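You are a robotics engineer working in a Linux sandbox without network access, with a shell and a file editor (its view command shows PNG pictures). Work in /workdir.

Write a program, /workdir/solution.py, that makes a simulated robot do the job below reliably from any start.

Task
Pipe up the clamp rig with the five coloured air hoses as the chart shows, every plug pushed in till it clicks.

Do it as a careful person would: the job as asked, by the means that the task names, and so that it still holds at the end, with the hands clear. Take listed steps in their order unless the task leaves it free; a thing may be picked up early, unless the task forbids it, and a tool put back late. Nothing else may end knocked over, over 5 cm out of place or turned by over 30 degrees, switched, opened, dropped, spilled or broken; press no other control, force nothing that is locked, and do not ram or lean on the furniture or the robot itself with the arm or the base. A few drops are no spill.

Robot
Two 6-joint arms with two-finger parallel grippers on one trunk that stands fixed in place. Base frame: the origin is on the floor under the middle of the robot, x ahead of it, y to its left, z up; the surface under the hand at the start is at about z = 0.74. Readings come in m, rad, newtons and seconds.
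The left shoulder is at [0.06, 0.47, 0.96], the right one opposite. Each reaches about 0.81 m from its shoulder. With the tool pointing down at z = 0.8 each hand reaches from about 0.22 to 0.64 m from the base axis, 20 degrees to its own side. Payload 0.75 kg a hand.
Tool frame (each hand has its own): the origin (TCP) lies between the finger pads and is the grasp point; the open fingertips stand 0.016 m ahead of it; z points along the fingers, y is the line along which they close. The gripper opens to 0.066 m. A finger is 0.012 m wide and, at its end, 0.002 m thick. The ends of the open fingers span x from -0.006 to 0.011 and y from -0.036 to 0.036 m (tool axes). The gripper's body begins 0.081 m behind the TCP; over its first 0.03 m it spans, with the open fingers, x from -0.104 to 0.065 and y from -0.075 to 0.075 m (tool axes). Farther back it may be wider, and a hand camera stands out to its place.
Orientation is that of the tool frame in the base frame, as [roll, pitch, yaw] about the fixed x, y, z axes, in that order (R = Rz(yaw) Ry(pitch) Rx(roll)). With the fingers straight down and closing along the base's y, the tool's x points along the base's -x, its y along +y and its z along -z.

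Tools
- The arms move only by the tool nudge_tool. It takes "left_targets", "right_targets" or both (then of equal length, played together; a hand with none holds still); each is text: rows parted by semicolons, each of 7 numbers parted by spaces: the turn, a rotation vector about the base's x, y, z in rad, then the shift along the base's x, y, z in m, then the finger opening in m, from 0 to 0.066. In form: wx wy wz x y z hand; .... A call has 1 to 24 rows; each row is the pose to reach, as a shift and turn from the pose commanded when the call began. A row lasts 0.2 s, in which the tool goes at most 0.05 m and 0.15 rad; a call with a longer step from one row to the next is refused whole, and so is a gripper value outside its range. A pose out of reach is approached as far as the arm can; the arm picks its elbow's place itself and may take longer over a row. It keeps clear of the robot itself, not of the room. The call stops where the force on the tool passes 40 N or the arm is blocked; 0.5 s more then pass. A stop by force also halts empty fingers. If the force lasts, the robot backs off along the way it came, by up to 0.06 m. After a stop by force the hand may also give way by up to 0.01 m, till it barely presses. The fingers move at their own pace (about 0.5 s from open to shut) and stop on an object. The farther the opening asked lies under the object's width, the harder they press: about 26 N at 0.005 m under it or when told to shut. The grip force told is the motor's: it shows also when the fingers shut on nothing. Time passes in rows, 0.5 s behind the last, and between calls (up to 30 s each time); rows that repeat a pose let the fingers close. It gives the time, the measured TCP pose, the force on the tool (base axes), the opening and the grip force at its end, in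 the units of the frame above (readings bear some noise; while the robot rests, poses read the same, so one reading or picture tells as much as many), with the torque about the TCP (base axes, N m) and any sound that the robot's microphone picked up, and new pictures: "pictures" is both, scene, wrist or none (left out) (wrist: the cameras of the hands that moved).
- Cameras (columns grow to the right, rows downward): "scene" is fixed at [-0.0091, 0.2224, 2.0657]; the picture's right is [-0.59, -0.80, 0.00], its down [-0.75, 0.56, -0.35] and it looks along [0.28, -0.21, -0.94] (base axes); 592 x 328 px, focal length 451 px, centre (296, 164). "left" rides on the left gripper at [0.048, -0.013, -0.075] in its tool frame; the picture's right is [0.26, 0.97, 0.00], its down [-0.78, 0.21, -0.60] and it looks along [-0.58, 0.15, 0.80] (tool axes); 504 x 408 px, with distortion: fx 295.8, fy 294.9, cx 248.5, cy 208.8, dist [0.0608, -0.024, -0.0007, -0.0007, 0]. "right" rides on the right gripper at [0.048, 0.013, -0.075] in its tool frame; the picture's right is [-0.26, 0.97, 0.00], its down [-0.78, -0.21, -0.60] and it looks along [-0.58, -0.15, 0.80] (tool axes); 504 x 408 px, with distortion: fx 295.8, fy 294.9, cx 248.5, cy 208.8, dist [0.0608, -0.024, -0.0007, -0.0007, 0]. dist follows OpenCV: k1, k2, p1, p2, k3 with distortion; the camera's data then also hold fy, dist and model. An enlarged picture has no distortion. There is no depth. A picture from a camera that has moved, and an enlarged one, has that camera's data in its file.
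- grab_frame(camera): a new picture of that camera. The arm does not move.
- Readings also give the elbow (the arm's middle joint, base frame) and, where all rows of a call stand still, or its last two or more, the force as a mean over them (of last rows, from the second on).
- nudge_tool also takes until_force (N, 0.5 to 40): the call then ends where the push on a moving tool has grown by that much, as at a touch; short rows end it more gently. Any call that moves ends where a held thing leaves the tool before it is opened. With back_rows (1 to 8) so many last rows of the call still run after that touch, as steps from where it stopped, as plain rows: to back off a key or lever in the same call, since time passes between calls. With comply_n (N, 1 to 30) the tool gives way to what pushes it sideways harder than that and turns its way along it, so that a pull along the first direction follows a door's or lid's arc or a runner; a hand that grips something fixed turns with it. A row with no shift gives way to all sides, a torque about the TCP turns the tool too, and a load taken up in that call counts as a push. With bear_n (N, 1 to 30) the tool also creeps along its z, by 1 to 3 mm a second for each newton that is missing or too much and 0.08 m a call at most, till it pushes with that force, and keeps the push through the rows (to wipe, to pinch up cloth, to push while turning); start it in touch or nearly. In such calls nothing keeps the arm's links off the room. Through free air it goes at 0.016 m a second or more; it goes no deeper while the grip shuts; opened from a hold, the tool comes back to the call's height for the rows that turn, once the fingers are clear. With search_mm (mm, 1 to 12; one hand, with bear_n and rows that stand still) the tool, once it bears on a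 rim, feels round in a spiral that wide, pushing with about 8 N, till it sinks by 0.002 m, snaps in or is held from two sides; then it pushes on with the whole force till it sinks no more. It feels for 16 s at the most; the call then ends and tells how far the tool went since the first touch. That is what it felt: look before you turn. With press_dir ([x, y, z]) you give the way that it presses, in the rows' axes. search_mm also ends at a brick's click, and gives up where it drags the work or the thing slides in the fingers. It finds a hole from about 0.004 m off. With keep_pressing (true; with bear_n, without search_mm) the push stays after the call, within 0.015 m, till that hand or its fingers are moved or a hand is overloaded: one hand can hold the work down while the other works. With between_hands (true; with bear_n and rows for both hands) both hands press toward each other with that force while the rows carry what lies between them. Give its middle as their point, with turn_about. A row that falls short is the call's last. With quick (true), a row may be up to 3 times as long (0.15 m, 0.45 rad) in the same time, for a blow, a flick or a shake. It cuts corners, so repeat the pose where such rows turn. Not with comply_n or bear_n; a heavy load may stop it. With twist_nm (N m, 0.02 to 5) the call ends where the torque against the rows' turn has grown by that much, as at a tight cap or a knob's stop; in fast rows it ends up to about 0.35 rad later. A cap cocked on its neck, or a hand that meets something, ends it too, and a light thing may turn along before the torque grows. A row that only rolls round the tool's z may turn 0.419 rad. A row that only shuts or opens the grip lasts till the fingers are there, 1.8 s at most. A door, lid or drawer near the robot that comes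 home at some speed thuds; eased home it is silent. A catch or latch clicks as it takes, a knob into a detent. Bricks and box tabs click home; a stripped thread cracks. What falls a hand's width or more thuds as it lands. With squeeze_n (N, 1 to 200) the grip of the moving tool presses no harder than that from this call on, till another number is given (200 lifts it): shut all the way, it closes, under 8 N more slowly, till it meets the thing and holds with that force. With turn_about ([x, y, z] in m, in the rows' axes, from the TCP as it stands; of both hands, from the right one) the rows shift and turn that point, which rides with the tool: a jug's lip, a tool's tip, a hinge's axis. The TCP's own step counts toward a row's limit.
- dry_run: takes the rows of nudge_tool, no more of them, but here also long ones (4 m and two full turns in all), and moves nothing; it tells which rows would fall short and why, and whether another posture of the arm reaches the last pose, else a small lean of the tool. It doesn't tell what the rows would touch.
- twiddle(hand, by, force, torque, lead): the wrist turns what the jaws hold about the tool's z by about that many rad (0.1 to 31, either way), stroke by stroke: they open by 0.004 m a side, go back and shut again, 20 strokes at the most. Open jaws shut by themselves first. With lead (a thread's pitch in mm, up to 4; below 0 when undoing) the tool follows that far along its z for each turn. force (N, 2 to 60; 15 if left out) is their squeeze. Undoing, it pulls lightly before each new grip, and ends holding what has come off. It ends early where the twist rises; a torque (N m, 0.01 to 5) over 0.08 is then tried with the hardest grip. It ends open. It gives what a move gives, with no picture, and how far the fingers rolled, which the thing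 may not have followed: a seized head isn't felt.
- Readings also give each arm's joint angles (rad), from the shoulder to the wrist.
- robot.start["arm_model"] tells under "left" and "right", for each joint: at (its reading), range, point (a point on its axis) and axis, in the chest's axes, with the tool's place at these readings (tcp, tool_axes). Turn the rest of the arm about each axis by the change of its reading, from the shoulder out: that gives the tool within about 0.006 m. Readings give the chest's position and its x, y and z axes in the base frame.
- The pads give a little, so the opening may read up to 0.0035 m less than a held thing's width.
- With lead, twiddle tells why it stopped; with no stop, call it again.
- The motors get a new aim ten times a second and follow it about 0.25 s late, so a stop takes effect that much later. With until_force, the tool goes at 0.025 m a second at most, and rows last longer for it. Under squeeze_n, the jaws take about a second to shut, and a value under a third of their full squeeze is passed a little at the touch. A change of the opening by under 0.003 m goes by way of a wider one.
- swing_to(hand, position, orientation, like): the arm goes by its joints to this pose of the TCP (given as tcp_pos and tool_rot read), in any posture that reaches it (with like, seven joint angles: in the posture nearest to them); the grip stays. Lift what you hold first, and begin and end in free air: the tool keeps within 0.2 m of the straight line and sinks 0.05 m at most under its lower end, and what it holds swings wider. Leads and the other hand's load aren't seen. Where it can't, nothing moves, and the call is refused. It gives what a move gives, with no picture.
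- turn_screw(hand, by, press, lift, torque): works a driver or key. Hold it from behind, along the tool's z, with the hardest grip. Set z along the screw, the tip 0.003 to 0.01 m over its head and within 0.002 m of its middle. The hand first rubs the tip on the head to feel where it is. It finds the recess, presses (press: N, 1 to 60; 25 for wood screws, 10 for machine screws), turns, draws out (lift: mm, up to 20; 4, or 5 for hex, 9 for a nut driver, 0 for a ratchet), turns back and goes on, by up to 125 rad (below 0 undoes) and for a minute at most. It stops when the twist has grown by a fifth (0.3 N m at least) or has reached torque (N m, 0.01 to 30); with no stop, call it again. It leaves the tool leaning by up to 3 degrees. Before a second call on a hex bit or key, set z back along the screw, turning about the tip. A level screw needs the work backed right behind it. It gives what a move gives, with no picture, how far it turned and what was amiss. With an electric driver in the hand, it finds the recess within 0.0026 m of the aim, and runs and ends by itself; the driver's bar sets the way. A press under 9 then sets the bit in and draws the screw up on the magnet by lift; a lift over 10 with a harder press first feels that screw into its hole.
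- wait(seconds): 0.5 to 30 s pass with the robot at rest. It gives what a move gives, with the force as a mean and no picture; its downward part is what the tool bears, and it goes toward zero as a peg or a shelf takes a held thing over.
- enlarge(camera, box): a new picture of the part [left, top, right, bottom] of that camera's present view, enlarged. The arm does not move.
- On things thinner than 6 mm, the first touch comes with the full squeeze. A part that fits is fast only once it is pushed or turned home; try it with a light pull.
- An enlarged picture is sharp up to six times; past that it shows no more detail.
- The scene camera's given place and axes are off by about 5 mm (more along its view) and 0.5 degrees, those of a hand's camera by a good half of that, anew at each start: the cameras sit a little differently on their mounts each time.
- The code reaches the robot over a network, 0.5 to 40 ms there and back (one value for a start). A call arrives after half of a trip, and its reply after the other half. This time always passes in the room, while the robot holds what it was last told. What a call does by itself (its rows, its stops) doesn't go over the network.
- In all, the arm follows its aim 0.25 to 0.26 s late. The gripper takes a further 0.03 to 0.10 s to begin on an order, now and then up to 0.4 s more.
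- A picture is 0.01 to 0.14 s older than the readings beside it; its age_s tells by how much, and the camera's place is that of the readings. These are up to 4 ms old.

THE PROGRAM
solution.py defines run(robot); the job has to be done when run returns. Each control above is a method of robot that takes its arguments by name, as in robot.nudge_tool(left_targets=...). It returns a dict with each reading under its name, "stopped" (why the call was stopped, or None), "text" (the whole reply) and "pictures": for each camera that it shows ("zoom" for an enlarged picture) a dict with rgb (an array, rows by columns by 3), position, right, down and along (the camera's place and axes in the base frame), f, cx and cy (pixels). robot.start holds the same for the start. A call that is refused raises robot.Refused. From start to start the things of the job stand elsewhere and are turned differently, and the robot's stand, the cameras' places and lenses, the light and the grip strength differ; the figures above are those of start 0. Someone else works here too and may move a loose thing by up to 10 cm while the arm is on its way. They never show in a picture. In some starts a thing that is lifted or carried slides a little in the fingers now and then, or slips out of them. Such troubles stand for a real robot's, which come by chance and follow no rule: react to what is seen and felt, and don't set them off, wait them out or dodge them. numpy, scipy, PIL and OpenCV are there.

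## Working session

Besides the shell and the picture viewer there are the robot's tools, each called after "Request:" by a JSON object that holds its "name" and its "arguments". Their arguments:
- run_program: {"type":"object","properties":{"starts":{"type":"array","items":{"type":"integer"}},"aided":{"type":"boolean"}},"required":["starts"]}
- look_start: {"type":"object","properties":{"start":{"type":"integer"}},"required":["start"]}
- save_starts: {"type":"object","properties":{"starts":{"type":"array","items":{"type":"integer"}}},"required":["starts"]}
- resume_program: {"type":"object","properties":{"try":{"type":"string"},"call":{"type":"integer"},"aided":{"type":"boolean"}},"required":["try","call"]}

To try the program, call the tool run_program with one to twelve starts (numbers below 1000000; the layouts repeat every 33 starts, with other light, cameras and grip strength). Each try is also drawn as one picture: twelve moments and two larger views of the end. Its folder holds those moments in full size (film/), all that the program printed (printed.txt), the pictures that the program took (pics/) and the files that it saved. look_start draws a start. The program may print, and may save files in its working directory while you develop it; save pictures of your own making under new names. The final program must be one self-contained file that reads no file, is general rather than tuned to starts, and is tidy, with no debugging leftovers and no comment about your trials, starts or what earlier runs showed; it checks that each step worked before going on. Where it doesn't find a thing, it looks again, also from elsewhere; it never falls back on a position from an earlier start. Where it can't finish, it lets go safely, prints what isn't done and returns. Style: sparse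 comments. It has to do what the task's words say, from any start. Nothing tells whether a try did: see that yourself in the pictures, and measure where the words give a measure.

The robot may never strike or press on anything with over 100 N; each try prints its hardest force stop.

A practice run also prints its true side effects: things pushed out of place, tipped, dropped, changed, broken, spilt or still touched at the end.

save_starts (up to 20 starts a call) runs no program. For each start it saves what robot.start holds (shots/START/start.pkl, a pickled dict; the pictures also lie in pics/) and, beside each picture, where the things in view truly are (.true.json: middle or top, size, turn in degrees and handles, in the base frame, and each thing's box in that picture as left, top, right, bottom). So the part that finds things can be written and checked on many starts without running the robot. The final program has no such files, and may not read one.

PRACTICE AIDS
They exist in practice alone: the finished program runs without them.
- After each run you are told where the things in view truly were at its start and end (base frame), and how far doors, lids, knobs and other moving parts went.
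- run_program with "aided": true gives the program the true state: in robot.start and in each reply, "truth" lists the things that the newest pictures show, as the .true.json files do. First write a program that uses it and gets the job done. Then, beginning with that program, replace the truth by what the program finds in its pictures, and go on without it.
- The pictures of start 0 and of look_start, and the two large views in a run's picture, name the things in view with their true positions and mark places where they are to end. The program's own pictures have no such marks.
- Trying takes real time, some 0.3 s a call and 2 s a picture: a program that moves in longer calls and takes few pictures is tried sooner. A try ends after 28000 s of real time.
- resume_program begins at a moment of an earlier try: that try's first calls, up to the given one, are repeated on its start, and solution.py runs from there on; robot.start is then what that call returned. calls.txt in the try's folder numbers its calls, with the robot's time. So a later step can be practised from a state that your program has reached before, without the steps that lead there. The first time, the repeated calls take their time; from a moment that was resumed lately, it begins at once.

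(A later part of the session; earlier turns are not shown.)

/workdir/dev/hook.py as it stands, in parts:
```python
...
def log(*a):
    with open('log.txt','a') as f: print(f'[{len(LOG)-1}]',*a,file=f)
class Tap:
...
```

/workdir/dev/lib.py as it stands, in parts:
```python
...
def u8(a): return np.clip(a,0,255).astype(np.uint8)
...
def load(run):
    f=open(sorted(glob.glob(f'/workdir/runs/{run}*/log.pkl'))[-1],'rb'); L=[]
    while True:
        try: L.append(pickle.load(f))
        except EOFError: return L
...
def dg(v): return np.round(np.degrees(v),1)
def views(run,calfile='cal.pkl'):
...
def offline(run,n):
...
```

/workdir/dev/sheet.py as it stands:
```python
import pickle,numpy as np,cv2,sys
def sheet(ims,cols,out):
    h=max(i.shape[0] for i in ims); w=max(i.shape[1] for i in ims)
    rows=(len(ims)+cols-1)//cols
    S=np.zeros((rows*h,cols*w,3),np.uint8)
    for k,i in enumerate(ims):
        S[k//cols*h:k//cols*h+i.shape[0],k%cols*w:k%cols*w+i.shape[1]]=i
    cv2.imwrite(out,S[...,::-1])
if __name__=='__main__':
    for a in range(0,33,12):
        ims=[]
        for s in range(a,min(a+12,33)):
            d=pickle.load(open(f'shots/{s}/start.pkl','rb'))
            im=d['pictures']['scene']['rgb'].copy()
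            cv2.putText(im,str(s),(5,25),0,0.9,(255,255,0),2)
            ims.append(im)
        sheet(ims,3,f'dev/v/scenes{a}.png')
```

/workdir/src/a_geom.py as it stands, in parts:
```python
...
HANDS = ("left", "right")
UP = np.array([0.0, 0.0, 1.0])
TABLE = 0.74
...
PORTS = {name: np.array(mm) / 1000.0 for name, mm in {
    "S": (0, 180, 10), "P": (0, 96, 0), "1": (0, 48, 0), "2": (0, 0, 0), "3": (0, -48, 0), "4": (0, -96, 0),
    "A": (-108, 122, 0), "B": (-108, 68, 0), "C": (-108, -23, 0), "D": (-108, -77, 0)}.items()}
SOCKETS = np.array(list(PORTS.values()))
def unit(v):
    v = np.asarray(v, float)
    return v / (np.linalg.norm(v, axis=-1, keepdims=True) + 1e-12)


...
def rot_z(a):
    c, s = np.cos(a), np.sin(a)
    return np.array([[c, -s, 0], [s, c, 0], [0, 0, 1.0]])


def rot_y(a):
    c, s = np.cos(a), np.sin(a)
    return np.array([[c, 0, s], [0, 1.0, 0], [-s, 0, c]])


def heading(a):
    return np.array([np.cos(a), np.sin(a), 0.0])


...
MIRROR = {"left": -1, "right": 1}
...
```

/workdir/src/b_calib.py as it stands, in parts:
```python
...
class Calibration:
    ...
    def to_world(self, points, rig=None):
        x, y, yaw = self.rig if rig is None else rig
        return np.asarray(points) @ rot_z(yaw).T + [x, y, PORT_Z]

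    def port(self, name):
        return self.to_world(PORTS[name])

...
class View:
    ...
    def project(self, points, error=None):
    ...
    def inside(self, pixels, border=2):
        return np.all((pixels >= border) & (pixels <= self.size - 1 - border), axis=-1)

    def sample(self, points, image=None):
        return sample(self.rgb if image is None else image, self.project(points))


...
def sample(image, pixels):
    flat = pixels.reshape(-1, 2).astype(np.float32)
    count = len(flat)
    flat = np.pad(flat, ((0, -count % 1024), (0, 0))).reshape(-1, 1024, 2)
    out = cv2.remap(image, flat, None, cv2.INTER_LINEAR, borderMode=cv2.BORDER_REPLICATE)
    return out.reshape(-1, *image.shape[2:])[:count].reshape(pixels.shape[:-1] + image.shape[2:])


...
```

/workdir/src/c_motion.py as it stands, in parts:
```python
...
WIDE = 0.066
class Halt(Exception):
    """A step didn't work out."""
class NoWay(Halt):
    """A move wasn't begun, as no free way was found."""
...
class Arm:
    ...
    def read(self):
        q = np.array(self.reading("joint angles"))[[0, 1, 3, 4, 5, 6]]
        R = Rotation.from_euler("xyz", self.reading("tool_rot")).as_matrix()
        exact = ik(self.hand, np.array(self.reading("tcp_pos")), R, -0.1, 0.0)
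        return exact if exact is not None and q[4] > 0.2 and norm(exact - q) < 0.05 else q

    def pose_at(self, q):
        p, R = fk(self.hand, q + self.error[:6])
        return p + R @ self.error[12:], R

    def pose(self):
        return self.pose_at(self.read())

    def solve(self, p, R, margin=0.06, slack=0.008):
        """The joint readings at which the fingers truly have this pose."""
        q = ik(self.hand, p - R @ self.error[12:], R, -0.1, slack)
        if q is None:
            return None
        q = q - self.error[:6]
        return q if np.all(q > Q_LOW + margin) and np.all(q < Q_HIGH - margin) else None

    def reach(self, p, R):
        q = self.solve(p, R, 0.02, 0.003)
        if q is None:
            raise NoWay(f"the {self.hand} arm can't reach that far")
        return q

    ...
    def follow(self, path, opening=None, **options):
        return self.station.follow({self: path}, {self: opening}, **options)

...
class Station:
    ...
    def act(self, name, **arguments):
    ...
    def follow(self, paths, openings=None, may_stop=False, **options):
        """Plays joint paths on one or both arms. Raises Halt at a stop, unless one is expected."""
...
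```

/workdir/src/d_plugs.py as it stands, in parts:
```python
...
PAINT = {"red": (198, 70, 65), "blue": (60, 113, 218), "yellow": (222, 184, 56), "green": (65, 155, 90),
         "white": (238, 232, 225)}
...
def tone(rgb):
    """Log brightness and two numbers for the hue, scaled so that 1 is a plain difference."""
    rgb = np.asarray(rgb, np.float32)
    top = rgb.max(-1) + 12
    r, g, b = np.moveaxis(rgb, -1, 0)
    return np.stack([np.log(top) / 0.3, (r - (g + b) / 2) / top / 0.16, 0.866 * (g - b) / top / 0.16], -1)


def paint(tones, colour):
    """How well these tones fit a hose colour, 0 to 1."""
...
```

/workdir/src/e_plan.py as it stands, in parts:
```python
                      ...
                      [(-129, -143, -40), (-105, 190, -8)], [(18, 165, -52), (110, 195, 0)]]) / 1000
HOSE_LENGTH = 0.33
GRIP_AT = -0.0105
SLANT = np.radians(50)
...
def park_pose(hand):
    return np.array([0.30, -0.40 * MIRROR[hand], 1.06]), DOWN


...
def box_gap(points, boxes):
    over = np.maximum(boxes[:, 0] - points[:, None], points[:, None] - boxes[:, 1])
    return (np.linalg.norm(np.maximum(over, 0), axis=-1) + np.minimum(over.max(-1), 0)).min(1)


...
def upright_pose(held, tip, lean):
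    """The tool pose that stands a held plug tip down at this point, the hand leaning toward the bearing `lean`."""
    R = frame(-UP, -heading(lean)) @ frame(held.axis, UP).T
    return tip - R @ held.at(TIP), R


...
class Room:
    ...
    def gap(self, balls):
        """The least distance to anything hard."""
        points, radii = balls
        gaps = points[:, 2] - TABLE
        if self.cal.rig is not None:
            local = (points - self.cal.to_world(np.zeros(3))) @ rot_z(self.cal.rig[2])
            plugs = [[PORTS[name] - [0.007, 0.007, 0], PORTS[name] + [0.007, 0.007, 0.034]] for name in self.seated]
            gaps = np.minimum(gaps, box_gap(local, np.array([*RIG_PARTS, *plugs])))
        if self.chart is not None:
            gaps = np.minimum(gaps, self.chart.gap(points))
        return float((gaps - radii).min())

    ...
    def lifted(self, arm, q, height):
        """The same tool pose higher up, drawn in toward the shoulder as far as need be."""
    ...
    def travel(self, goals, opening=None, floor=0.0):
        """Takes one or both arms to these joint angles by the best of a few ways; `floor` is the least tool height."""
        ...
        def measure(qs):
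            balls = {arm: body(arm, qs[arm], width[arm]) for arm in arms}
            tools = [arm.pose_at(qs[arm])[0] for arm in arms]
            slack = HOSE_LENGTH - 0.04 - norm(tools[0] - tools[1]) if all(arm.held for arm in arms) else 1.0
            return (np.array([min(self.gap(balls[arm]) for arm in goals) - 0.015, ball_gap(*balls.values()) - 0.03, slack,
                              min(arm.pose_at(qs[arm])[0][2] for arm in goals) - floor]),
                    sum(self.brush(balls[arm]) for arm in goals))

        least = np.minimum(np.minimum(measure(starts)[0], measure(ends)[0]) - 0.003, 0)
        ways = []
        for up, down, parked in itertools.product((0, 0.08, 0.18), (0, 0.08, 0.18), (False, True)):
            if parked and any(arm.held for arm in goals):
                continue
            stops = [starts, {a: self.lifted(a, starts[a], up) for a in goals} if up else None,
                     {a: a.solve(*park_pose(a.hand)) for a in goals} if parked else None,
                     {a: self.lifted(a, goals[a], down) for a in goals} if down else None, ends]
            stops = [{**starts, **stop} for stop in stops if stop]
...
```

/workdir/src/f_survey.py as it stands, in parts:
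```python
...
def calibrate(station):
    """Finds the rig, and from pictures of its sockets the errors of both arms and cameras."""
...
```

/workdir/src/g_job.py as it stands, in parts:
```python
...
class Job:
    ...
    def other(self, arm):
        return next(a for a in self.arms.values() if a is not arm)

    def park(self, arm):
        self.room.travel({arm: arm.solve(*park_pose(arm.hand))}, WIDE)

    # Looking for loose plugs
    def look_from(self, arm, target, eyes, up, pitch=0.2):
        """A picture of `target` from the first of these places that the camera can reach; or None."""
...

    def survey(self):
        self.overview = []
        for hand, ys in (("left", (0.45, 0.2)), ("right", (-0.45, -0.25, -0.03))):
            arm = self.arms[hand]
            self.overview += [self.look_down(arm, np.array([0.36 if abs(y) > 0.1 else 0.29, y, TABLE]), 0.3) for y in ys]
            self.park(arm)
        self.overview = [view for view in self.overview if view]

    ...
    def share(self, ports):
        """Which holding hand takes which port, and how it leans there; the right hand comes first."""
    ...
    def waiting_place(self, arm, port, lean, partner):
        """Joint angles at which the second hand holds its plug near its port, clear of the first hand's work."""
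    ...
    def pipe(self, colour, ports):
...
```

```bash
cd /workdir; cat dev/mk.sh dev/hook.py dev/m1.py dev/lib.py dev/sv.py
```

```text
cd /workdir; cat src/*.py dev/hook.py dev/${1:-m1}.py > solution.py; python3 -m py_compile solution.py && python3 -c "import solution" && echo ok


import pickle, time, traceback, functools
np.set_printoptions(precision=4,suppress=True,linewidth=220)
LOG=[]; NOW={}
def log(*a):
    with open('log.txt','a') as f: print(f'[{len(LOG)-1}]',*a,file=f)
class Tap:
    def __init__(s,robot):
        s._r=robot; s.start=robot.start; s.Refused=robot.Refused; s.f=open('log.pkl','wb'); s.keep('start',{},robot.start)
    def keep(s,name,k,r):
        LOG.append(name); pickle.dump((name,k,r),s.f); s.f.flush()
        if r.get('pictures'): NOW['truth']=r.get('truth',[])
        if 't' in r: NOW['t']=r['t']
    def __getattr__(s,name):
        def call(**k):
            try: r=getattr(s._r,name)(**k)
            except s.Refused as e: log('REFUSED',name,e); raise
            s.keep(name,k,r)
            extra=[l for l in r['text'].split('\n') if not l.startswith(('left','right','chest','t:','taken')) and 'f, cx and cy' not in l]
            if r.get('stopped') or extra: log('   reply',name,r.get('stopped'),str(extra)[:300])
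            return r
        return call
def mm(v): return np.round(np.asarray(v)*1e3,1)
def dg(v): return np.round(np.degrees(v),1)
def vs_truth(p,col):
    T=[t for t in NOW.get('truth',[]) if t['name']==col+' hose plug']
    s=f"{mm(p.centre)} tilt {dg(np.arccos(-p.axis[2])):.0f} az {dg(np.arctan2(p.axis[1],p.axis[0])):.0f} s={p.score:.2f}"
    if T:
        t=min(T,key=lambda t:norm(p.centre-t['centre'])); s+=f" err {mm(p.centre-t['centre'])} ttilt {t['tilt']}"
    return s
def wrap(owner,name,after=None,before=None):
    f=owner[name] if isinstance(owner,dict) else getattr(owner,name)
    def g(*a,**k):
        if before: before(*a,**k)
        r=f(*a,**k)
        if after: after(r,*a,**k)
        return r
    if isinstance(owner,dict): owner[name]=g
    else: setattr(owner,name,g)
def snap(job,what):
    c=job.cal; n=len(LOG)-1
    log('==',what,'t',NOW.get('t'),'cpu',round(time.process_time()))
    pickle.dump(dict(rig=c.rig,error=c.error,mount=c.mount,gain=job.station.gain,seated=job.room.seated,chart=getattr(job.room.chart,"__dict__",None),
        arms={h:(a.command,a.sag,a.opening,a.held and (a.held.centre,a.held.axis)) for h,a in job.arms.items()}),open(f'state{n}.pkl','wb'))
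    pickle.dump((c.rig,c.error,c.mount,job.station.gain),open('cal.pkl','wb'))
def restore(job,path):
    S=pickle.load(open(path,'rb')); c=job.cal; c.rig,c.error,c.mount,job.station.gain,job.room.seated=S['rig'],S['error'],S['mount'],S['gain'],S['seated']
    if S.get('chart'): job.room.chart=Chart.__new__(Chart); job.room.chart.__dict__=S['chart']
    for h,a in job.arms.items():
        a.command,a.sag,a.opening,held=S['arms'][h]; a.held=held and Plug(*held); a.lens.mount=c.mount[h]
def held_s(a): return f"tip {mm(a.held.at(TIP))} slant {dg(np.arctan2(a.held.axis[0],a.held.axis[2]))} y {dg(a.held.axis[1])} s={a.held.score:.2f} w={mm(a.width)}"
wrap(globals(),'find_plugs',lambda r,views,col,*a,**k: r and log('  find',col,len(views),*['| '+vs_truth(p,col) for p in r[:3]]))
wrap(globals(),'gauge_socket',lambda r,v,g: log('  socket',None if r is None else mm(r-g)))
wrap(Job,'refind',lambda r,j,v,col,p: log('  refind',vs_truth(r,col),'moved',mm(r.centre-p.centre)))
wrap(Job,'gauge_held',lambda r,j,a,col,*x: log('  held',a.hand,held_s(a),'|',vs_truth(a.held.placed(*a.pose()),col)))
wrap(Job,'take',lambda r,j,a,*x: log('  took',held_s(a),'F',a.reading('finger_force')),lambda j,a,col,p,side,slant,*x: log(' take',a.hand,'side',np.round(side,2),dg(slant)))
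wrap(Job,'share',lambda r,*a: log(' share',[(x.hand,p,dg(l)) for x,p,l in r]))
for n in ('fetch','hand_over','insert'): wrap(Job,n,before=functools.partial(lambda n,j,*a: snap(j,(n,[x for x in a if not isinstance(x,Arm)])),n))
wrap(Job,'push',lambda r,*a: log('  push ->',r),lambda j,a,s,l: NOW.update(socket=s))
wrap(Arm,'press',lambda r,a,q,e,*x: a.held and 'socket' in NOW and log('     tip',mm(a.held.placed(*a.pose()).at(TIP)-NOW['socket']),'F',a.reading('force'),'x',mm(np.ravel(e)[:2][-1])))
class Wall:
    def gap(s,P): return box_gap(P,np.array([[(.58,-.3,.7),(.9,.28,1.01)]]))
def run(robot):
    job=Job(Tap(robot))
    try:
        calibrate(job.station); log(job.cal.rig)
        a=job.arms['right']
        for y in (-.1,):
            job.look_from(a,np.array([.7,-.04,.87]),[np.array([.33,y,1.08])],-UP,.2)
        job.park(a)
        job.room.chart=Wall()
        for col,ports in (('red','SP'),('blue','1B'),('yellow','2A'),('green','3C'),('white','4D')):
            job.pipe(col,ports); job.station.act('grab_frame',camera='scene')
            log([(t['name'][:6],t['centre'],t.get('top_z')) for t in NOW['truth'] if t['name']==col+' air hose'])
    except Exception: log(traceback.format_exc())
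    job.station.act('grab_frame',camera='scene'); log('END',NOW['t'])
import pickle,glob,sys,time,os
for f in sorted(glob.glob('/workdir/src/*.py')): exec(compile(open(f).read(),f,'exec'))
exec(open('/workdir/dev/sheet.py').read().split("if __name__")[0])
np.set_printoptions(precision=4,suppress=True,linewidth=200)
def u8(a): return np.clip(a,0,255).astype(np.uint8)
def jq(r,h): return np.array(r[h+'_joint angles'])[[0,1,3,4,5,6]]
def load(run):
    f=open(sorted(glob.glob(f'/workdir/runs/{run}*/log.pkl'))[-1],'rb'); L=[]
    while True:
        try: L.append(pickle.load(f))
        except EOFError: return L
def mm(v): return np.round(np.asarray(v)*1e3,1)
def dg(v): return np.round(np.degrees(v),1)
def views(run,calfile='cal.pkl'):
    L=load(run); d=sorted(glob.glob(f'/workdir/runs/{run}*'))[-1]
    cal=Calibration(); cal.rig,cal.error,cal.mount,gain=pickle.load(open(calfile if '/' in calfile else d+'/'+calfile,'rb'))[:4]
    V={}; st=None
    for i,(n,k,r) in enumerate(L):
        if 'left_tcp_pos' in r: st=r
        for c,pic in r.get('pictures',{}).items():
            h=k.get('camera') if c=='zoom' else c
            if h in HANDS: V[i]=View(cal,h,pic,jq(st,h),st[h+'_width'],gain[h]); V[i].truth=r.get('truth')
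    return L,cal,V
def draw(v,plugs,size=None,scale=1):
    im=u8(v.rgb).copy()
    im=cv2.resize(im,None,fx=scale,fy=scale,interpolation=cv2.INTER_CUBIC)
    for p in plugs:
        P=v.project(edge_points(v,p.centre[None],p.axis[None])[0][0])
        for s in P: cv2.polylines(im,[np.round(((s+.5)*scale-.5)*16).astype(np.int32)],False,(255,0,255),1,cv2.LINE_AA,4)
    if size:
        c=(v.project(plugs[0].at(-.005))*scale).astype(int); im=np.pad(im,((size,size),(size,size),(0,0)))
        c=np.clip(c,0,v.size*scale).astype(int); im=im[c[1]+size//2:c[1]+size//2+size,c[0]+size//2:c[0]+size//2+size].copy()
    return im
class Fake:
    class Refused(Exception): pass
    def __init__(s,st): s.start=st
def offline(run,n):
    L=load(run); d=sorted(glob.glob(f'/workdir/runs/{run}*'))[-1]
    st=dict([r for _,_,r in L[:n+1] if 'left_tcp_pos' in r][-1]); st['pictures']=L[0][2]['pictures']
    job=Job(Fake(st)); S=pickle.load(open(f'{d}/state{n}.pkl','rb')); c=job.cal
    c.rig,c.error,c.mount,job.station.gain,job.room.seated=S['rig'],S['error'],S['mount'],S['gain'],S['seated']
    if S.get('chart'): job.room.chart=Chart.__new__(Chart); job.room.chart.__dict__=S['chart']
    for h,a in job.arms.items():
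        a.command,a.sag,a.opening,held=S['arms'][h]; a.held=held and Plug(*held); a.lens.mount=c.mount[h]
    return job
# usage: sv.py run cols scale call... : pictures by call number
exec(open('/workdir/dev/lib.py').read())
L=load(sys.argv[1]); ims=[]
for a in sys.argv[4:]:
    lo,_,hi=a.partition('-')
    for k in range(int(lo),min(int(hi or lo)+1,len(L))):
        for c,pic in L[k][2].get('pictures',{}).items():
            im=cv2.resize(pic['rgb'],None,fx=float(sys.argv[3]),fy=float(sys.argv[3]),interpolation=cv2.INTER_AREA).copy()
            cv2.putText(im,f"{k} {L[k][1].get('camera',c)}",(4,16),0,.5,(255,0,255),2); ims.append(im)
sheet(ims,int(sys.argv[2]),'/workdir/dev/v/s.png'); print(len(ims))
```

View /workdir/start0/pics/000_scene.png

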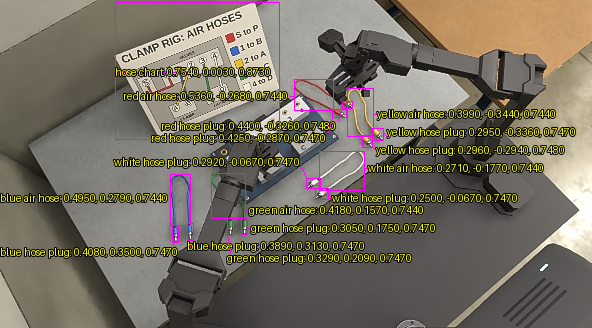

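```bash
cd /workdir; ls runs/013_start15 runs/013_start15/film | head -40; grep -v "^  File\|^    " runs/013_start15/log.txt | cut -c1-250; cat dev/t17.py; python3 - <<'E'
import json
print(json.dumps(json.load(open('/workdir/shots/0/pics/000_scene.true.json')))[:3500])
E
```

```text
runs/013_start15:
cal.pkl
calls.txt
film
film.png
log.pkl
log.txt
pics
printed.txt
solution.py
state31.pkl
state58.pkl
state73.pkl

runs/013_start15/film:
00_0s.png
01_13s.png
02_28s.png
03_36s.png
04_50s.png
05_63s.png
06_75s.png
07_91s.png
08_104s.png
09_113s.png
10_134s.png
11_141s.png
[28] [ 0.5166 -0.0828  0.001 ]
[31] == ('fetch', ['red']) t 62.5 cpu 10
[43]   find red 1 | [400.1  90.  778.3] tilt 41 az -104 s=0.28 err [133.1 391.   31.3] ttilt 90 | [391.7  80.3 776.9] tilt 124 az -142 s=0.25 err [124.7 381.3  29.9] ttilt 90
[43]   find red 1 | [ 267.8 -304.1  752.5] tilt 90 az -170 s=0.68 err [ 0.8 -3.1  5.5] ttilt 90 | [ 277.2 -343.5  751. ] tilt 83 az -172 s=0.67 err [ 1.2 -1.5  4. ] ttilt 90 | [ 286.5 -302.9  761.5] tilt 63 az 61 s=0.37 err [19.5 -1.9 14.5] ttilt 90
[43]   find red 1 | [ 268.  -298.7  753.1] tilt 90 az -168 s=0.65 err [1.  2.3 6.1] ttilt 90 | [ 277.2 -338.8  756.1] tilt 96 az -167 s=0.64 err [1.2 3.2 9.1] ttilt 90
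[43]   find red 1 | [411.2 101.3 775.7] tilt 134 az 19 s=0.31 err [144.2 402.3  28.7] ttilt 90 | [386.1  94.1 787.4] tilt 117 az 157 s=0.29 err [119.1 395.1  40.4] ttilt 90 | [418.6 119.3 738.9] tilt 24 az 5 s=0.24 err [151.6 420.3  -8.1] ttilt 90
[47]   find red 2 | [ 265.5 -299.5  745.9] tilt 86 az -169 s=0.62 err [-1.5  1.5 -1.1] ttilt 90 | [ 274.3 -340.6  747.2] tilt 89 az -169 s=0.60 err [-1.7  1.4  0.2] ttilt 90 | [ 407.2 -216.6  759.7] tilt 61 az -42 s=0.26 err [140.2  84.4  12.7] ttilt
[48]  take right side [-0.06 -0.01  1.  ] 50.0
[50]   refind [ 275.2 -340.9  749. ] tilt 91 az -168 s=0.66 err [-0.8  1.1  2. ] ttilt 90 moved [ 0.7 -0.1  2. ]
[52]   refind [ 274.7 -340.8  748.2] tilt 91 az -168 s=0.68 err [-1.3  1.2  1.2] ttilt 90 moved [-0.5  0.  -0.8]
[55]   took tip [26.1  0.  30.5] slant 50.2 y 0.0 s=0.00 w=13.3 F 31.6
[57]   held right tip [26.   0.4 29.5] slant 49.6 y 0.6 s=0.60 w=13.3 | [ 273.8 -339.9  777. ] tilt 90 az -168 s=0.60 err [-0.2  1.1  1. ] ttilt 91
[58] == ('hand_over', ['red', ['S', 'P']]) t 109.4 cpu 22
[61]   held right tip [26.   0.5 29.5] slant 50.1 y 0.6 s=0.60 w=13.3 | [ 222.4 -152.2 1128.8] tilt 59 az -115 s=0.60 err [-1.6 -0.2  1.8] ttilt 60
[65]   find red 2 | [241.  -25.8 886.5] tilt 19 az -132 s=0.48 err [ 2.  12.2  4.5] ttilt 16
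[65]  take left side [-0.17  0.97 -0.17] 50.0
[67]   refind [238.6 -37.3 882.9] tilt 14 az -150 s=0.57 err [-0.4  0.7  0.9] ttilt 16 moved [ -2.7 -12.3  -4.4]
[69]   refind [238.2 -35.1 883.4] tilt 15 az -143 s=0.60 err [-0.8  2.9  1.4] ttilt 16 moved [-0.3  2.3  0.5]
[72]   took tip [26.3  0.  28.4] slant 50.3 y 0.0 s=0.00 w=13.6 F 32.3
[73]   held left tip [25.9  0.  28.5] slant 48.9 y 0.9 s=0.57 w=13.6 | [238.1 -35.6 883.7] tilt 15 az -138 s=0.57 err [-2.9  2.4  2.7] ttilt 15
[73] == ('insert', ['red', ['S', 'P']]) t 140.3 cpu 31
[73]  share [('right', 'P', np.float64(-113.4)), ('left', 'S', np.float64(165.8))]
[73] Traceback (most recent call last):
<run_path>.NoWay: there is no free way for the arm

[74] END 140.3
exec(open('/workdir/dev/lib.py').read())
L,cal,V=views('013_start15')
for k,px in ((45,[(345,5),(440,100),(500,165)]),(47,[(400,5),(500,90)])):
    for z in (.80,.833,.86): print(k,z,np.round(V[k].on_level(px,z)[:,:2],3).tolist())
print('table edge',np.round(V[45].on_level([(210,5),(350,128)],.74),3))
for run,n in (('013_start15',73),('013_start8',75)):
    job=offline(run,n); plan=job.share('SP'); arm,port,lean=plan[0]
    print([(round(c,2),int(dg(l))) for c,l in job.room.leans(arm,arm.held,port)])
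    goals={arm:arm.reach(*upright_pose(arm.held,job.cal.port(port)+.05*UP,lean)),plan[1][0]:job.waiting_place(*plan[1],plan[0])}
    for a,q in goals.items(): print(a.hand,np.round(a.read(),2),np.round(q,2),mm(a.pose_at(q)[0]))
    for s in np.linspace(0,1,11):
        qs={a:a.read()+(q-a.read())*s for a,q in goals.items()}; B=[body(a,q) for a,q in qs.items()]; T=[a.pose_at(q)[0] for a,q in qs.items()]
        print(round(s,1),mm([job.room.gap(b) for b in B]),mm(ball_gap(*B)),mm(norm(T[0]-T[1])),mm(T[0]),mm(T[1]))
{"time_s": 0.0, "things": [{"name": "red air hose", "centre": [0.536, -0.268, 0.744], "corners": [[0.449, -0.277, 0.747], [0.465, -0.316, 0.747], [0.606, -0.256, 0.743], [0.599, -0.231, 0.743]], "top_z": 0.747, "box": [294, 79, 333, 110]}, {"name": "red hose plug", "centre": [0.44, -0.326, 0.748], "size": [0.015, 0.017, 0.04], "yaw": -154.0, "tilt": 90, "foot_top_z": [0.74, 0.755], "box": [342, 101, 352, 108]}, {"name": "red hose plug", "centre": [0.425, -0.287, 0.747], "size": [0.015, 0.017, 0.04], "yaw": -158.0, "tilt": 90, "foot_top_z": [0.74, 0.755], "box": [332, 109, 346, 117]}, {"name": "blue air hose", "centre": [0.495, 0.279, 0.744], "corners": [[0.412, 0.3, 0.747], [0.551, 0.236, 0.743], [0.564, 0.265, 0.743], [0.431, 0.337, 0.747]], "top_z": 0.747, "box": [170, 174, 190, 225]}, {"name": "blue hose plug", "centre": [0.389, 0.313, 0.747], "size": [0.015, 0.017, 0.04], "yaw": 151.0, "tilt": 90, "foot_top_z": [0.74, 0.755], "box": [187, 223, 193, 240]}, {"name": "blue hose plug", "centre": [0.408, 0.35, 0.747], "size": [0.015, 0.017, 0.04], "yaw": 153.0, "tilt": 90, "foot_top_z": [0.74, 0.755], "box": [172, 225, 178, 242]}, {"name": "yellow air hose", "centre": [0.399, -0.344, 0.744], "corners": [[0.321, -0.337, 0.747], [0.46, -0.388, 0.743], [0.471, -0.363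, 0.743], [0.322, -0.295, 0.747]], "top_z": 0.747, "box": [347, 88, 373, 136]}, {"name": "yellow hose plug", "centre": [0.295, -0.336, 0.747], "size": [0.015, 0.017, 0.04], "yaw": -180.0, "tilt": 90, "foot_top_z": [0.74, 0.755], "box": [372, 128, 383, 140]}, {"name": "yellow hose plug", "centre": [0.296, -0.294, 0.748], "size": [0.015, 0.017, 0.04], "yaw": 178.0, "tilt": 90, "foot_top_z": [0.74, 0.755], "box": [362, 135, 372, 147]}, {"name": "green air hose", "centre": [0.418, 0.157, 0.744], "corners": [[0.326, 0.16, 0.747], [0.484, 0.137, 0.743], [0.497, 0.163, 0.743], [0.35, 0.194, 0.747]], "top_z": 0.747, "box": [211, 173, 245, 218]}, {"name": "green hose plug", "centre": [0.305, 0.175, 0.747], "size": [0.015, 0.017, 0.04], "yaw": 146.0, "tilt": 90, "foot_top_z": [0.74, 0.755], "box": [241, 218, 247, 234]}, {"name": "green hose plug", "centre": [0.329, 0.209, 0.747], "size": [0.015, 0.017, 0.04], "yaw": 144.0, "tilt": 90, "foot_top_z": [0.74, 0.755], "box": [227, 218, 233, 235]}, {"name": "white air hose", "centre": [0.271, -0.177, 0.744], "corners": [[0.25, -0.093, 0.747], [0.259, -0.247, 0.743], [0.293, -0.247, 0.743], [0.292, -0.093, 0.747]], "top_z": 0.747, "box": [319, 151, 364, 190]}, {"name": "white hose plug", "centre": [0.25, -0.067, 0.747], "size": [0.015, 0.017, 0.04], "yaw": 89.0, "tilt": 90, "foot_top_z": [0.74, 0.755], "box": [315, 188, 328, 199]}, {"name": "white hose plug", "centre": [0.292, -0.067, 0.747], "size": [0.015, 0.017, 0.04], "yaw": 91.0, "tilt": 90, "foot_top_z": [0.74, 0.755], "box": [306, 178, 320, 188]}, {"name": "hose chart", "centre": [0.754, 0.003, 0.873], "size": [0.42, 0.193, 0.265], "yaw": -101.0, "tilt": 0, "foot_top_z": [0.74, 1.005], "box": [115, 2, 279, 139]}]}
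```

```bash
cd /workdir; python3 dev/sv.py 013_start0 2 1 29-31; cp dev/v/s.png dev/v/a.png;  python3 dev/sv.py 013_start15 2 1 29-31; cp dev/v/s.png dev/v/b.png; python3 dev/sv.py 013_start8 2 1 29-33; python3 -c "
import cv2,numpy as np
a=[cv2.imread(f'/workdir/dev/v/{n}.png')[:408,:504] for n in 'abs']
cv2.imwrite('/workdir/dev/v/s.png',np.hstack(a))"; python3 - <<'E'
import json,glob
for s in range(33):
    T=json.load(open(f'/workdir/shots/{s}/pics/000_scene.true.json'))['things']
    print(s,[(t['centre'][:2],t['yaw'],t['box']) for t in T if t['name']=='hose chart'])
E
```

```text
1
1
2
0 [([0.754, 0.003], -101.0, [115, 2, 279, 139])]
1 []
2 [([0.687, -0.024], -87.0, [330, 60, 506, 219])]
3 []
4 []
5 [([0.71, -0.144], -108.0, [137, 19, 277, 175])]
6 [([0.701, -0.089], -103.0, [333, 23, 520, 200])]
7 []
8 [([0.771, -0.059], -79.0, [344, 70, 542, 228])]
9 [([0.688, -0.147], -103.0, [352, 35, 490, 207])]
10 []
11 []
12 []
13 [([0.772, -0.107], -82.0, [245, 16, 387, 114])]
14 []
15 []
16 []
17 [([0.742, -0.007], -81.0, [327, 17, 485, 176])]
18 []
19 [([0.727, 0.014], -86.0, [334, 4, 472, 169])]
20 [([0.741, -0.04], -89.0, [346, 73, 550, 239])]
21 []
22 []
23 []
24 [([0.651, 0.057], -78.0, [320, 26, 443, 173])]
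25 [([0.661, -0.07], -89.0, [346, 69, 526, 234])]
26 []
27 [([0.652, -0.006], -96.0, [131, 0, 331, 85])]
28 [([0.724, -0.031], -97.0, [322, 14, 486, 181])]
29 []
30 [([0.746, 0.068], -100.0, [280, 62, 376, 159])]
31 [([0.766, -0.038], -75.0, [318, 29, 484, 191])]
32 [([0.721, -0.07], -103.0, [143, 10, 300, 144])]
```

View /workdir/dev/v/s.png

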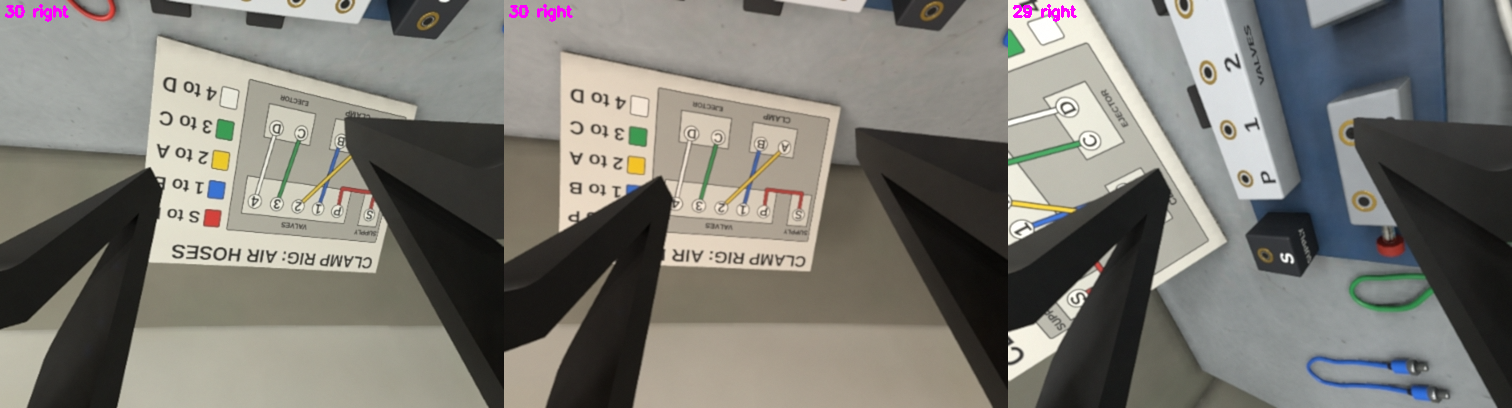

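```bash
cd /workdir; cat > dev/t18.py <<'E'
exec(open('/workdir/dev/lib.py').read())
ims=[]
for run,px in (('013_start0',[(377,272.5),(147,261),(157.5,36.5),(417,105)]),('013_start15',[(307,271),(57,268),(56,52.5),(336,107.5)])):
    L,cal,V=views(run); v=V[30]
    T=[t for t in v.truth if t['name']=='hose chart']; print(T)
    # corners: top-left, top-right, bottom-right, bottom-left as read
    def corners(x):
        cx,cy,yaw,lean,H,z0=x
        R=rot_z(yaw); up=np.array([np.sin(lean),0,np.cos(lean)]); r=np.array([0,-1.,0])
        return np.array([(a*.21*r+b*H*up)@R.T+[cx,cy,z0] for a,b in ((-1,1),(1,1),(1,0),(-1,0))])
    w=np.array([1,.1,1,1])[:,None]
    f=least_squares(lambda x:np.r_[((v.project(corners(x))-px)*w).ravel(),(x[4]-.297)/.0005,(x[5]-.741)/.002],[.66,0,0,.47,.297,.74]); print(f.x,dg(f.x[2:4]),f.fun)
    c=corners(f.x); u=np.linspace(0,1,840)[None,:,None]; w_=np.linspace(0,1,594)[:,None,None]
    ims.append(u8(v.sample(c[0]+(c[1]-c[0])*u+(c[3]-c[0])*w_)))
cv2.imwrite('/workdir/dev/v/s.png',np.hstack(ims)[...,::-1])
E
python3 dev/t18.py
```

```text
[{'name': 'hose chart', 'centre': [0.754, 0.003, 0.873], 'size': [0.42, 0.193, 0.265], 'yaw': -101.0, 'tilt': 0, 'foot_top_z': [0.74, 1.005]}]
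[ 0.6726  0.039  -0.174   0.4937  0.2972  0.7444] [-10.   28.3] [ 0.7281 -1.354  -1.106  -0.1639  0.2691 -0.0888 -0.8759 -0.004   0.3911  1.7061]
[{'name': 'hose chart', 'centre': [0.804, -0.112, 0.873], 'size': [0.42, 0.193, 0.265], 'yaw': -96.0, 'tilt': 0, 'foot_top_z': [0.74, 1.005]}]
[ 0.7106 -0.0996 -0.1061  0.4948  0.297   0.7441] [-6.1 28.3] [ 0.2361 -0.2481 -0.4919 -0.6561  0.6777 -0.3029 -1.0202 -0.604   0.0926  1.5713]
```

View /workdir/dev/v/s.png

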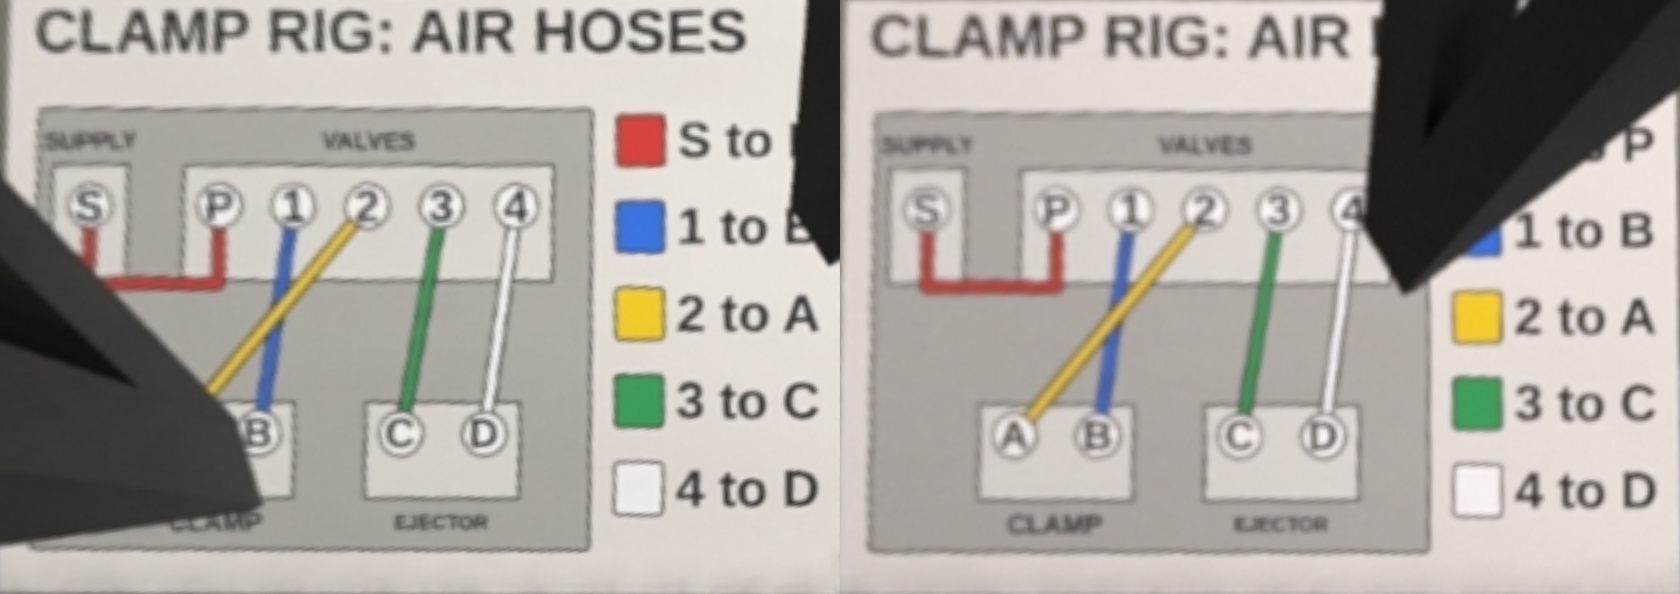

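```bash
cd /workdir; cat >> src/f_survey.py <<'E'


class Chart:
    """The chart on its easel. Places on it are given in m from its top left corner, rightward and downward."""

    SIZE, LEAN, FOOT = np.array([0.42, 0.297]), np.radians(28.3), TABLE + 0.004
    PANELS = [((16, 56, 296, 276), 0.0), ((25, 85, 62, 142), 0.7), ((90, 85, 275, 142), 0.7),
              ((69, 202, 147, 249), 0.7), ((182, 202, 260, 249), 0.7)]
    CIRCLES = [0.182, 0.105] - SOCKETS[:, [1, 0]] * [0.77, 1.05]

    def __init__(self, pose):
        self.pose = pose

    @classmethod
    def spots(cls, poses, places):
        up = cls.SIZE[1] - places[:, 1]
        flat = up * np.sin(cls.LEAN) + 1j * (cls.SIZE[0] / 2 - places[:, 0])
        flat = (poses[:, 0] + 1j * poses[:, 1])[:, None] + np.exp(1j * poses[:, 2:]) * flat
        return np.stack([flat.real, flat.imag, 0 * flat.real + cls.FOOT + up * np.cos(cls.LEAN)], -1)

    @classmethod
    def likeness(cls, view, poses, step):
        """How well the picture's light and shade fit the chart at each of these poses."""
        places = np.array(list(itertools.product(np.arange(6, 340, step), np.arange(44, 290, step))), float)
        shade = np.ones(len(places))
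        for (u0, v0, u1, v1), level in cls.PANELS:
            shade[np.all((places > (u0, v0)) & (places < (u1, v1)), axis=1)] = level
        keep = (places[:, 0] < 304) | (places[:, 1] > 262)
        places, shade = places[keep] / 1000, shade[keep]
        grey = cv2.medianBlur(np.clip(view.rgb.max(2), 0, 255).astype(np.uint8), 3).astype(np.float32)
        scores = []
        for part in np.array_split(poses, len(poses) // 2000 + 1):
            pixels = view.project(cls.spots(part, places))
            seen = sample(grey, pixels)
            w = view.inside(pixels) & (seen > 70)
            count = w.sum(1, keepdims=True) + 1e-6
            a, b = (w * (x - (w * x).sum(1, keepdims=True) / count) for x in (seen, shade))
            scores.append((unit(a) * unit(b)).sum(1) * np.minimum(w.mean(1) / 0.7, 1))
        return np.concatenate(scores)

    @classmethod
    def find(cls, view, rig):
        poses = rig + np.array(list(itertools.product(np.arange(0, 0.3, 0.012), np.arange(-0.25, 0.3, 0.012), np.arange(-0.48, 0.5, 0.12))))
        rng, spread = np.random.default_rng(0), np.array([0.008, 0.008, 0.06])
        for k in range(6):
            scores = cls.likeness(view, poses, 7 if k else 19)
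            best = poses[np.argsort(-scores)[:12]]
            poses = np.vstack([best, np.repeat(best, 15, axis=0) + rng.normal(size=(180, 3)) * spread * 0.65 ** k])
        return cls(best[0]) if scores.max() > 0.6 else None

    def at(self, places):
        return self.spots(self.pose[None], np.reshape(places, (-1, 2)))[0]

    def gap(self, points):
        local = (points - [*self.pose[:2], self.FOOT]) @ rot_z(self.pose[2]) @ rot_y(self.LEAN)
        return box_gap(local, np.array([[(-0.012, -self.SIZE[0] / 2, -0.05), (0.2, self.SIZE[0] / 2, self.SIZE[1])]]))

    def read(self, view):
        """The two ports that each colour's line joins; None if the picture leaves any doubt."""
        ring = np.array([r * heading(a)[:2] for a in np.linspace(0, 2 * np.pi, 60) for r in (0.0155, 0.018)])
        pixels = view.project(self.at(self.CIRCLES[:, None] + ring)).reshape(10, -1, 2, 2)
        rgb = sample(view.rgb, pixels)
        paper = np.median(rgb, axis=(1, 2))
        if not view.inside(pixels).all() or np.any(np.percentile(rgb.max(-1), 10, axis=(1, 2)) < 0.4 * paper.max()):
            return None
        tones = tone(rgb * 215 / np.median(paper, axis=0))
        colours = [colour for colour in PAINT if colour != "white"]
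        met = np.array([paint(tones, colour).min(2).max(1) for colour in colours])
        names = np.where(met.max(0) > 0.4, np.array(colours)[met.argmax(0)], "white")
        pairs = {colour: [port for port, name in zip(PORTS, names) if name == colour] for colour in PAINT}
        return pairs if all(len(ports) == 2 for ports in pairs.values()) else None
E
python3 - <<'E'
import re
p='/workdir/src/g_job.py'; s=open(p).read()
s=s.replace('''    def survey(self):
''','''    def read_chart(self):
        for hand, back, aside in itertools.product(reversed(HANDS), (0.2, 0.15), (0.0, 0.1, -0.1)):
            arm, chart = self.arms[hand], self.room.chart
            target = self.cal.to_world([0.21, 0.08, 0.07]) if chart is None else chart.at([0.15, 0.16])[0]
            self.park(self.other(arm))
            view = self.look_from(arm, target, [self.cal.to_world([-back, aside - 0.02 * MIRROR[hand], z]) for z in (0.29, 0.33)], -UP, 0.36)
            found = view and Chart.find(view, self.cal.rig)
            if found:
                self.room.chart = found
                pairs = found.read(view)
                if pairs:
                    return pairs
        raise Halt("the chart couldn't be read")

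    def survey(self):
''')
s=s.replace('''        self.room.travel({arm: arm.solve(*park_pose(arm.hand))}, WIDE)
''','''        q = arm.solve(*park_pose(arm.hand))
        if np.abs(q - arm.read()).max() > 0.08:
            self.room.travel({arm: q}, WIDE)
''')
open(p,'w').write(s)

p='/workdir/src/e_plan.py'; s=open(p).read()
s=s.replace('''HOSE_LENGTH = 0.33
''','''PLATFORM = np.array([[(-0.5, -0.6, 0.0), (0.18, 0.6, 0.825)]])
HOSE_LENGTH = 0.33
''')
s=s.replace('''        gaps = points[:, 2] - TABLE
''','''        gaps = np.minimum(points[:, 2] - TABLE, box_gap(points, PLATFORM))
''')
a=s.index('        least = np.minimum(np.minimum(measure(starts)')
s=s[:a]+'''        def through(stops):
            stops, way = [starts] + [{**starts, **stop} for stop in stops if stop] + [ends], []
            for a, b in zip(stops, stops[1:]):
                count = int(max(np.abs((b[arm] - a[arm]) * [1.6, 1.6, 1.6, 1, 1, 0.8]).max() for arm in goals) / 0.11) + 1
                way += [{arm: a[arm] + (b[arm] - a[arm]) * (k + 1) / count for arm in arms} for k in range(count)]
            return way

        def detour(arm, share):
            q = starts[arm] + (ends[arm] - starts[arm]) * np.clip(share + rng.normal(0, 0.15), 0, 1)
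            p, R = arm.pose_at(q)
            moved = arm.solve(p + rng.normal([0, -0.02 * MIRROR[arm.hand], 0.03], 0.04), R)
            return q if moved is None or moved[4] < 0.2 else moved

        least = np.minimum(np.minimum(measure(starts)[0], measure(ends)[0]) - 0.003, 0)
        rng = np.random.default_rng(0)
        parked = [None] if any(arm.held for arm in goals) else [None, {a: a.solve(*park_pose(a.hand)) for a in goals}]
        ways = [through([up and {a: self.lifted(a, starts[a], up) for a in goals}, middle,
                         down and {a: self.lifted(a, goals[a], down) for a in goals}])
                for up, down, middle in itertools.product((0, 0.08, 0.18), (0, 0.08, 0.18), parked)]
        best, best_cost = None, np.inf
        for _ in range(6):
            for way in sorted(ways, key=len):
                cost = 0.15 * len(way)
                for qs in way[1::3] + way[2::3] + way[::3]:
                    if cost >= best_cost:
                        break
                    margins, brush = measure(qs)
                    cost += brush if np.all(margins >= least) else np.inf
                if cost < best_cost:
                    best, best_cost = way, cost
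            if best:
                break
            ways = [through([{a: detour(a, share) for a in goals} for share in shares]) for shares in [(0.5,), (0.3, 0.7)] * 40]
        else:
            raise NoWay("there is no free way for the arm")
        self.station.follow({arm: [qs[arm] for qs in best] for arm in goals}, {arm: opening for arm in goals})

'''
open(p,'w').write(s)
E
cat > dev/t19.py <<'E'
exec(open('/workdir/dev/lib.py').read())
for run,k in (('013_start0',30),('013_start15',30),('013_start8',30),('013_start8',29)):
    L,cal,V=views(run)
    if k not in V: print(list(V)); continue
    t=time.time(); c=Chart.find(V[k],cal.rig); print(run,c and (c.pose,Chart.likeness(V[k],c.pose[None],7),c.read(V[k])),time.time()-t)
for run,n in (('013_start15',73),('013_start8',75)):
    try: job=offline(run,n)
    except Exception as e: print(e); continue
    job.room.chart=None
    plan=job.share('SP'); arm,port,lean=plan[0]
    goals={arm:arm.reach(*upright_pose(arm.held,job.cal.port(port)+.05*UP,lean)),plan[1][0]:job.waiting_place(*plan[1],plan[0])}
    job.station.follow=lambda p,*a: print([len(x) for x in p.values()])
    t=time.time(); job.room.travel(goals); print(time.time()-t)
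E
sed -i "s/if S.get('chart'):/if S.get('chart') and 'pose' in S['chart']:/" dev/lib.py; python3 dev/t19.py
```

```text
013_start0 (array([ 0.6731,  0.0415, -0.1838]), array([0.7717]), None) 1.679192066192627
013_start15 (array([ 0.7089, -0.0976, -0.1206]), array([0.8213]), None) 1.5054454803466797
[0, 6, 8, 10, 12, 14, 17, 19, 21, 23, 25, 27, 29, 32, 35, 37, 40, 42, 44, 47, 49, 52, 54, 59, 63, 65, 67, 69, 71, 75]
013_start8 None 1.6510345935821533
[29, 29]
0.5081191062927246
[27, 27]
0.32431578636169434
```

```bash
cd /workdir; cat > dev/m1.py <<'E'
def run(robot):
    job=Job(Tap(robot))
    try:
        calibrate(job.station); log(job.cal.rig)
        pairs=job.read_chart(); log(pairs,job.room.chart.pose)
        for col,ports in sorted(pairs.items(),key=lambda p:-min(PORTS[x][1] for x in p[1])):
            job.pipe(col,ports); job.station.act('grab_frame',camera='scene')
            log([(t['name'][:6],t['centre'],t.get('top_z')) for t in NOW['truth'] if t['name']==col+' air hose'])
    except Exception: log(traceback.format_exc())
    job.station.act('grab_frame',camera='scene'); log('END',NOW['t'])
E
cat > dev/lg.sh <<'E'
# usage: lg.sh run-glob [grep -v extra pattern]
for d in /workdir/runs/$1*; do echo "#### $d"; grep -v "^  File\|^    \|^$" $d/log.txt | grep -v "${2:-zzzz}" | sed 's/np.float64//g' | cut -c1-${3:-200}; done
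E
sh dev/mk.sh
```

```text
ok
```

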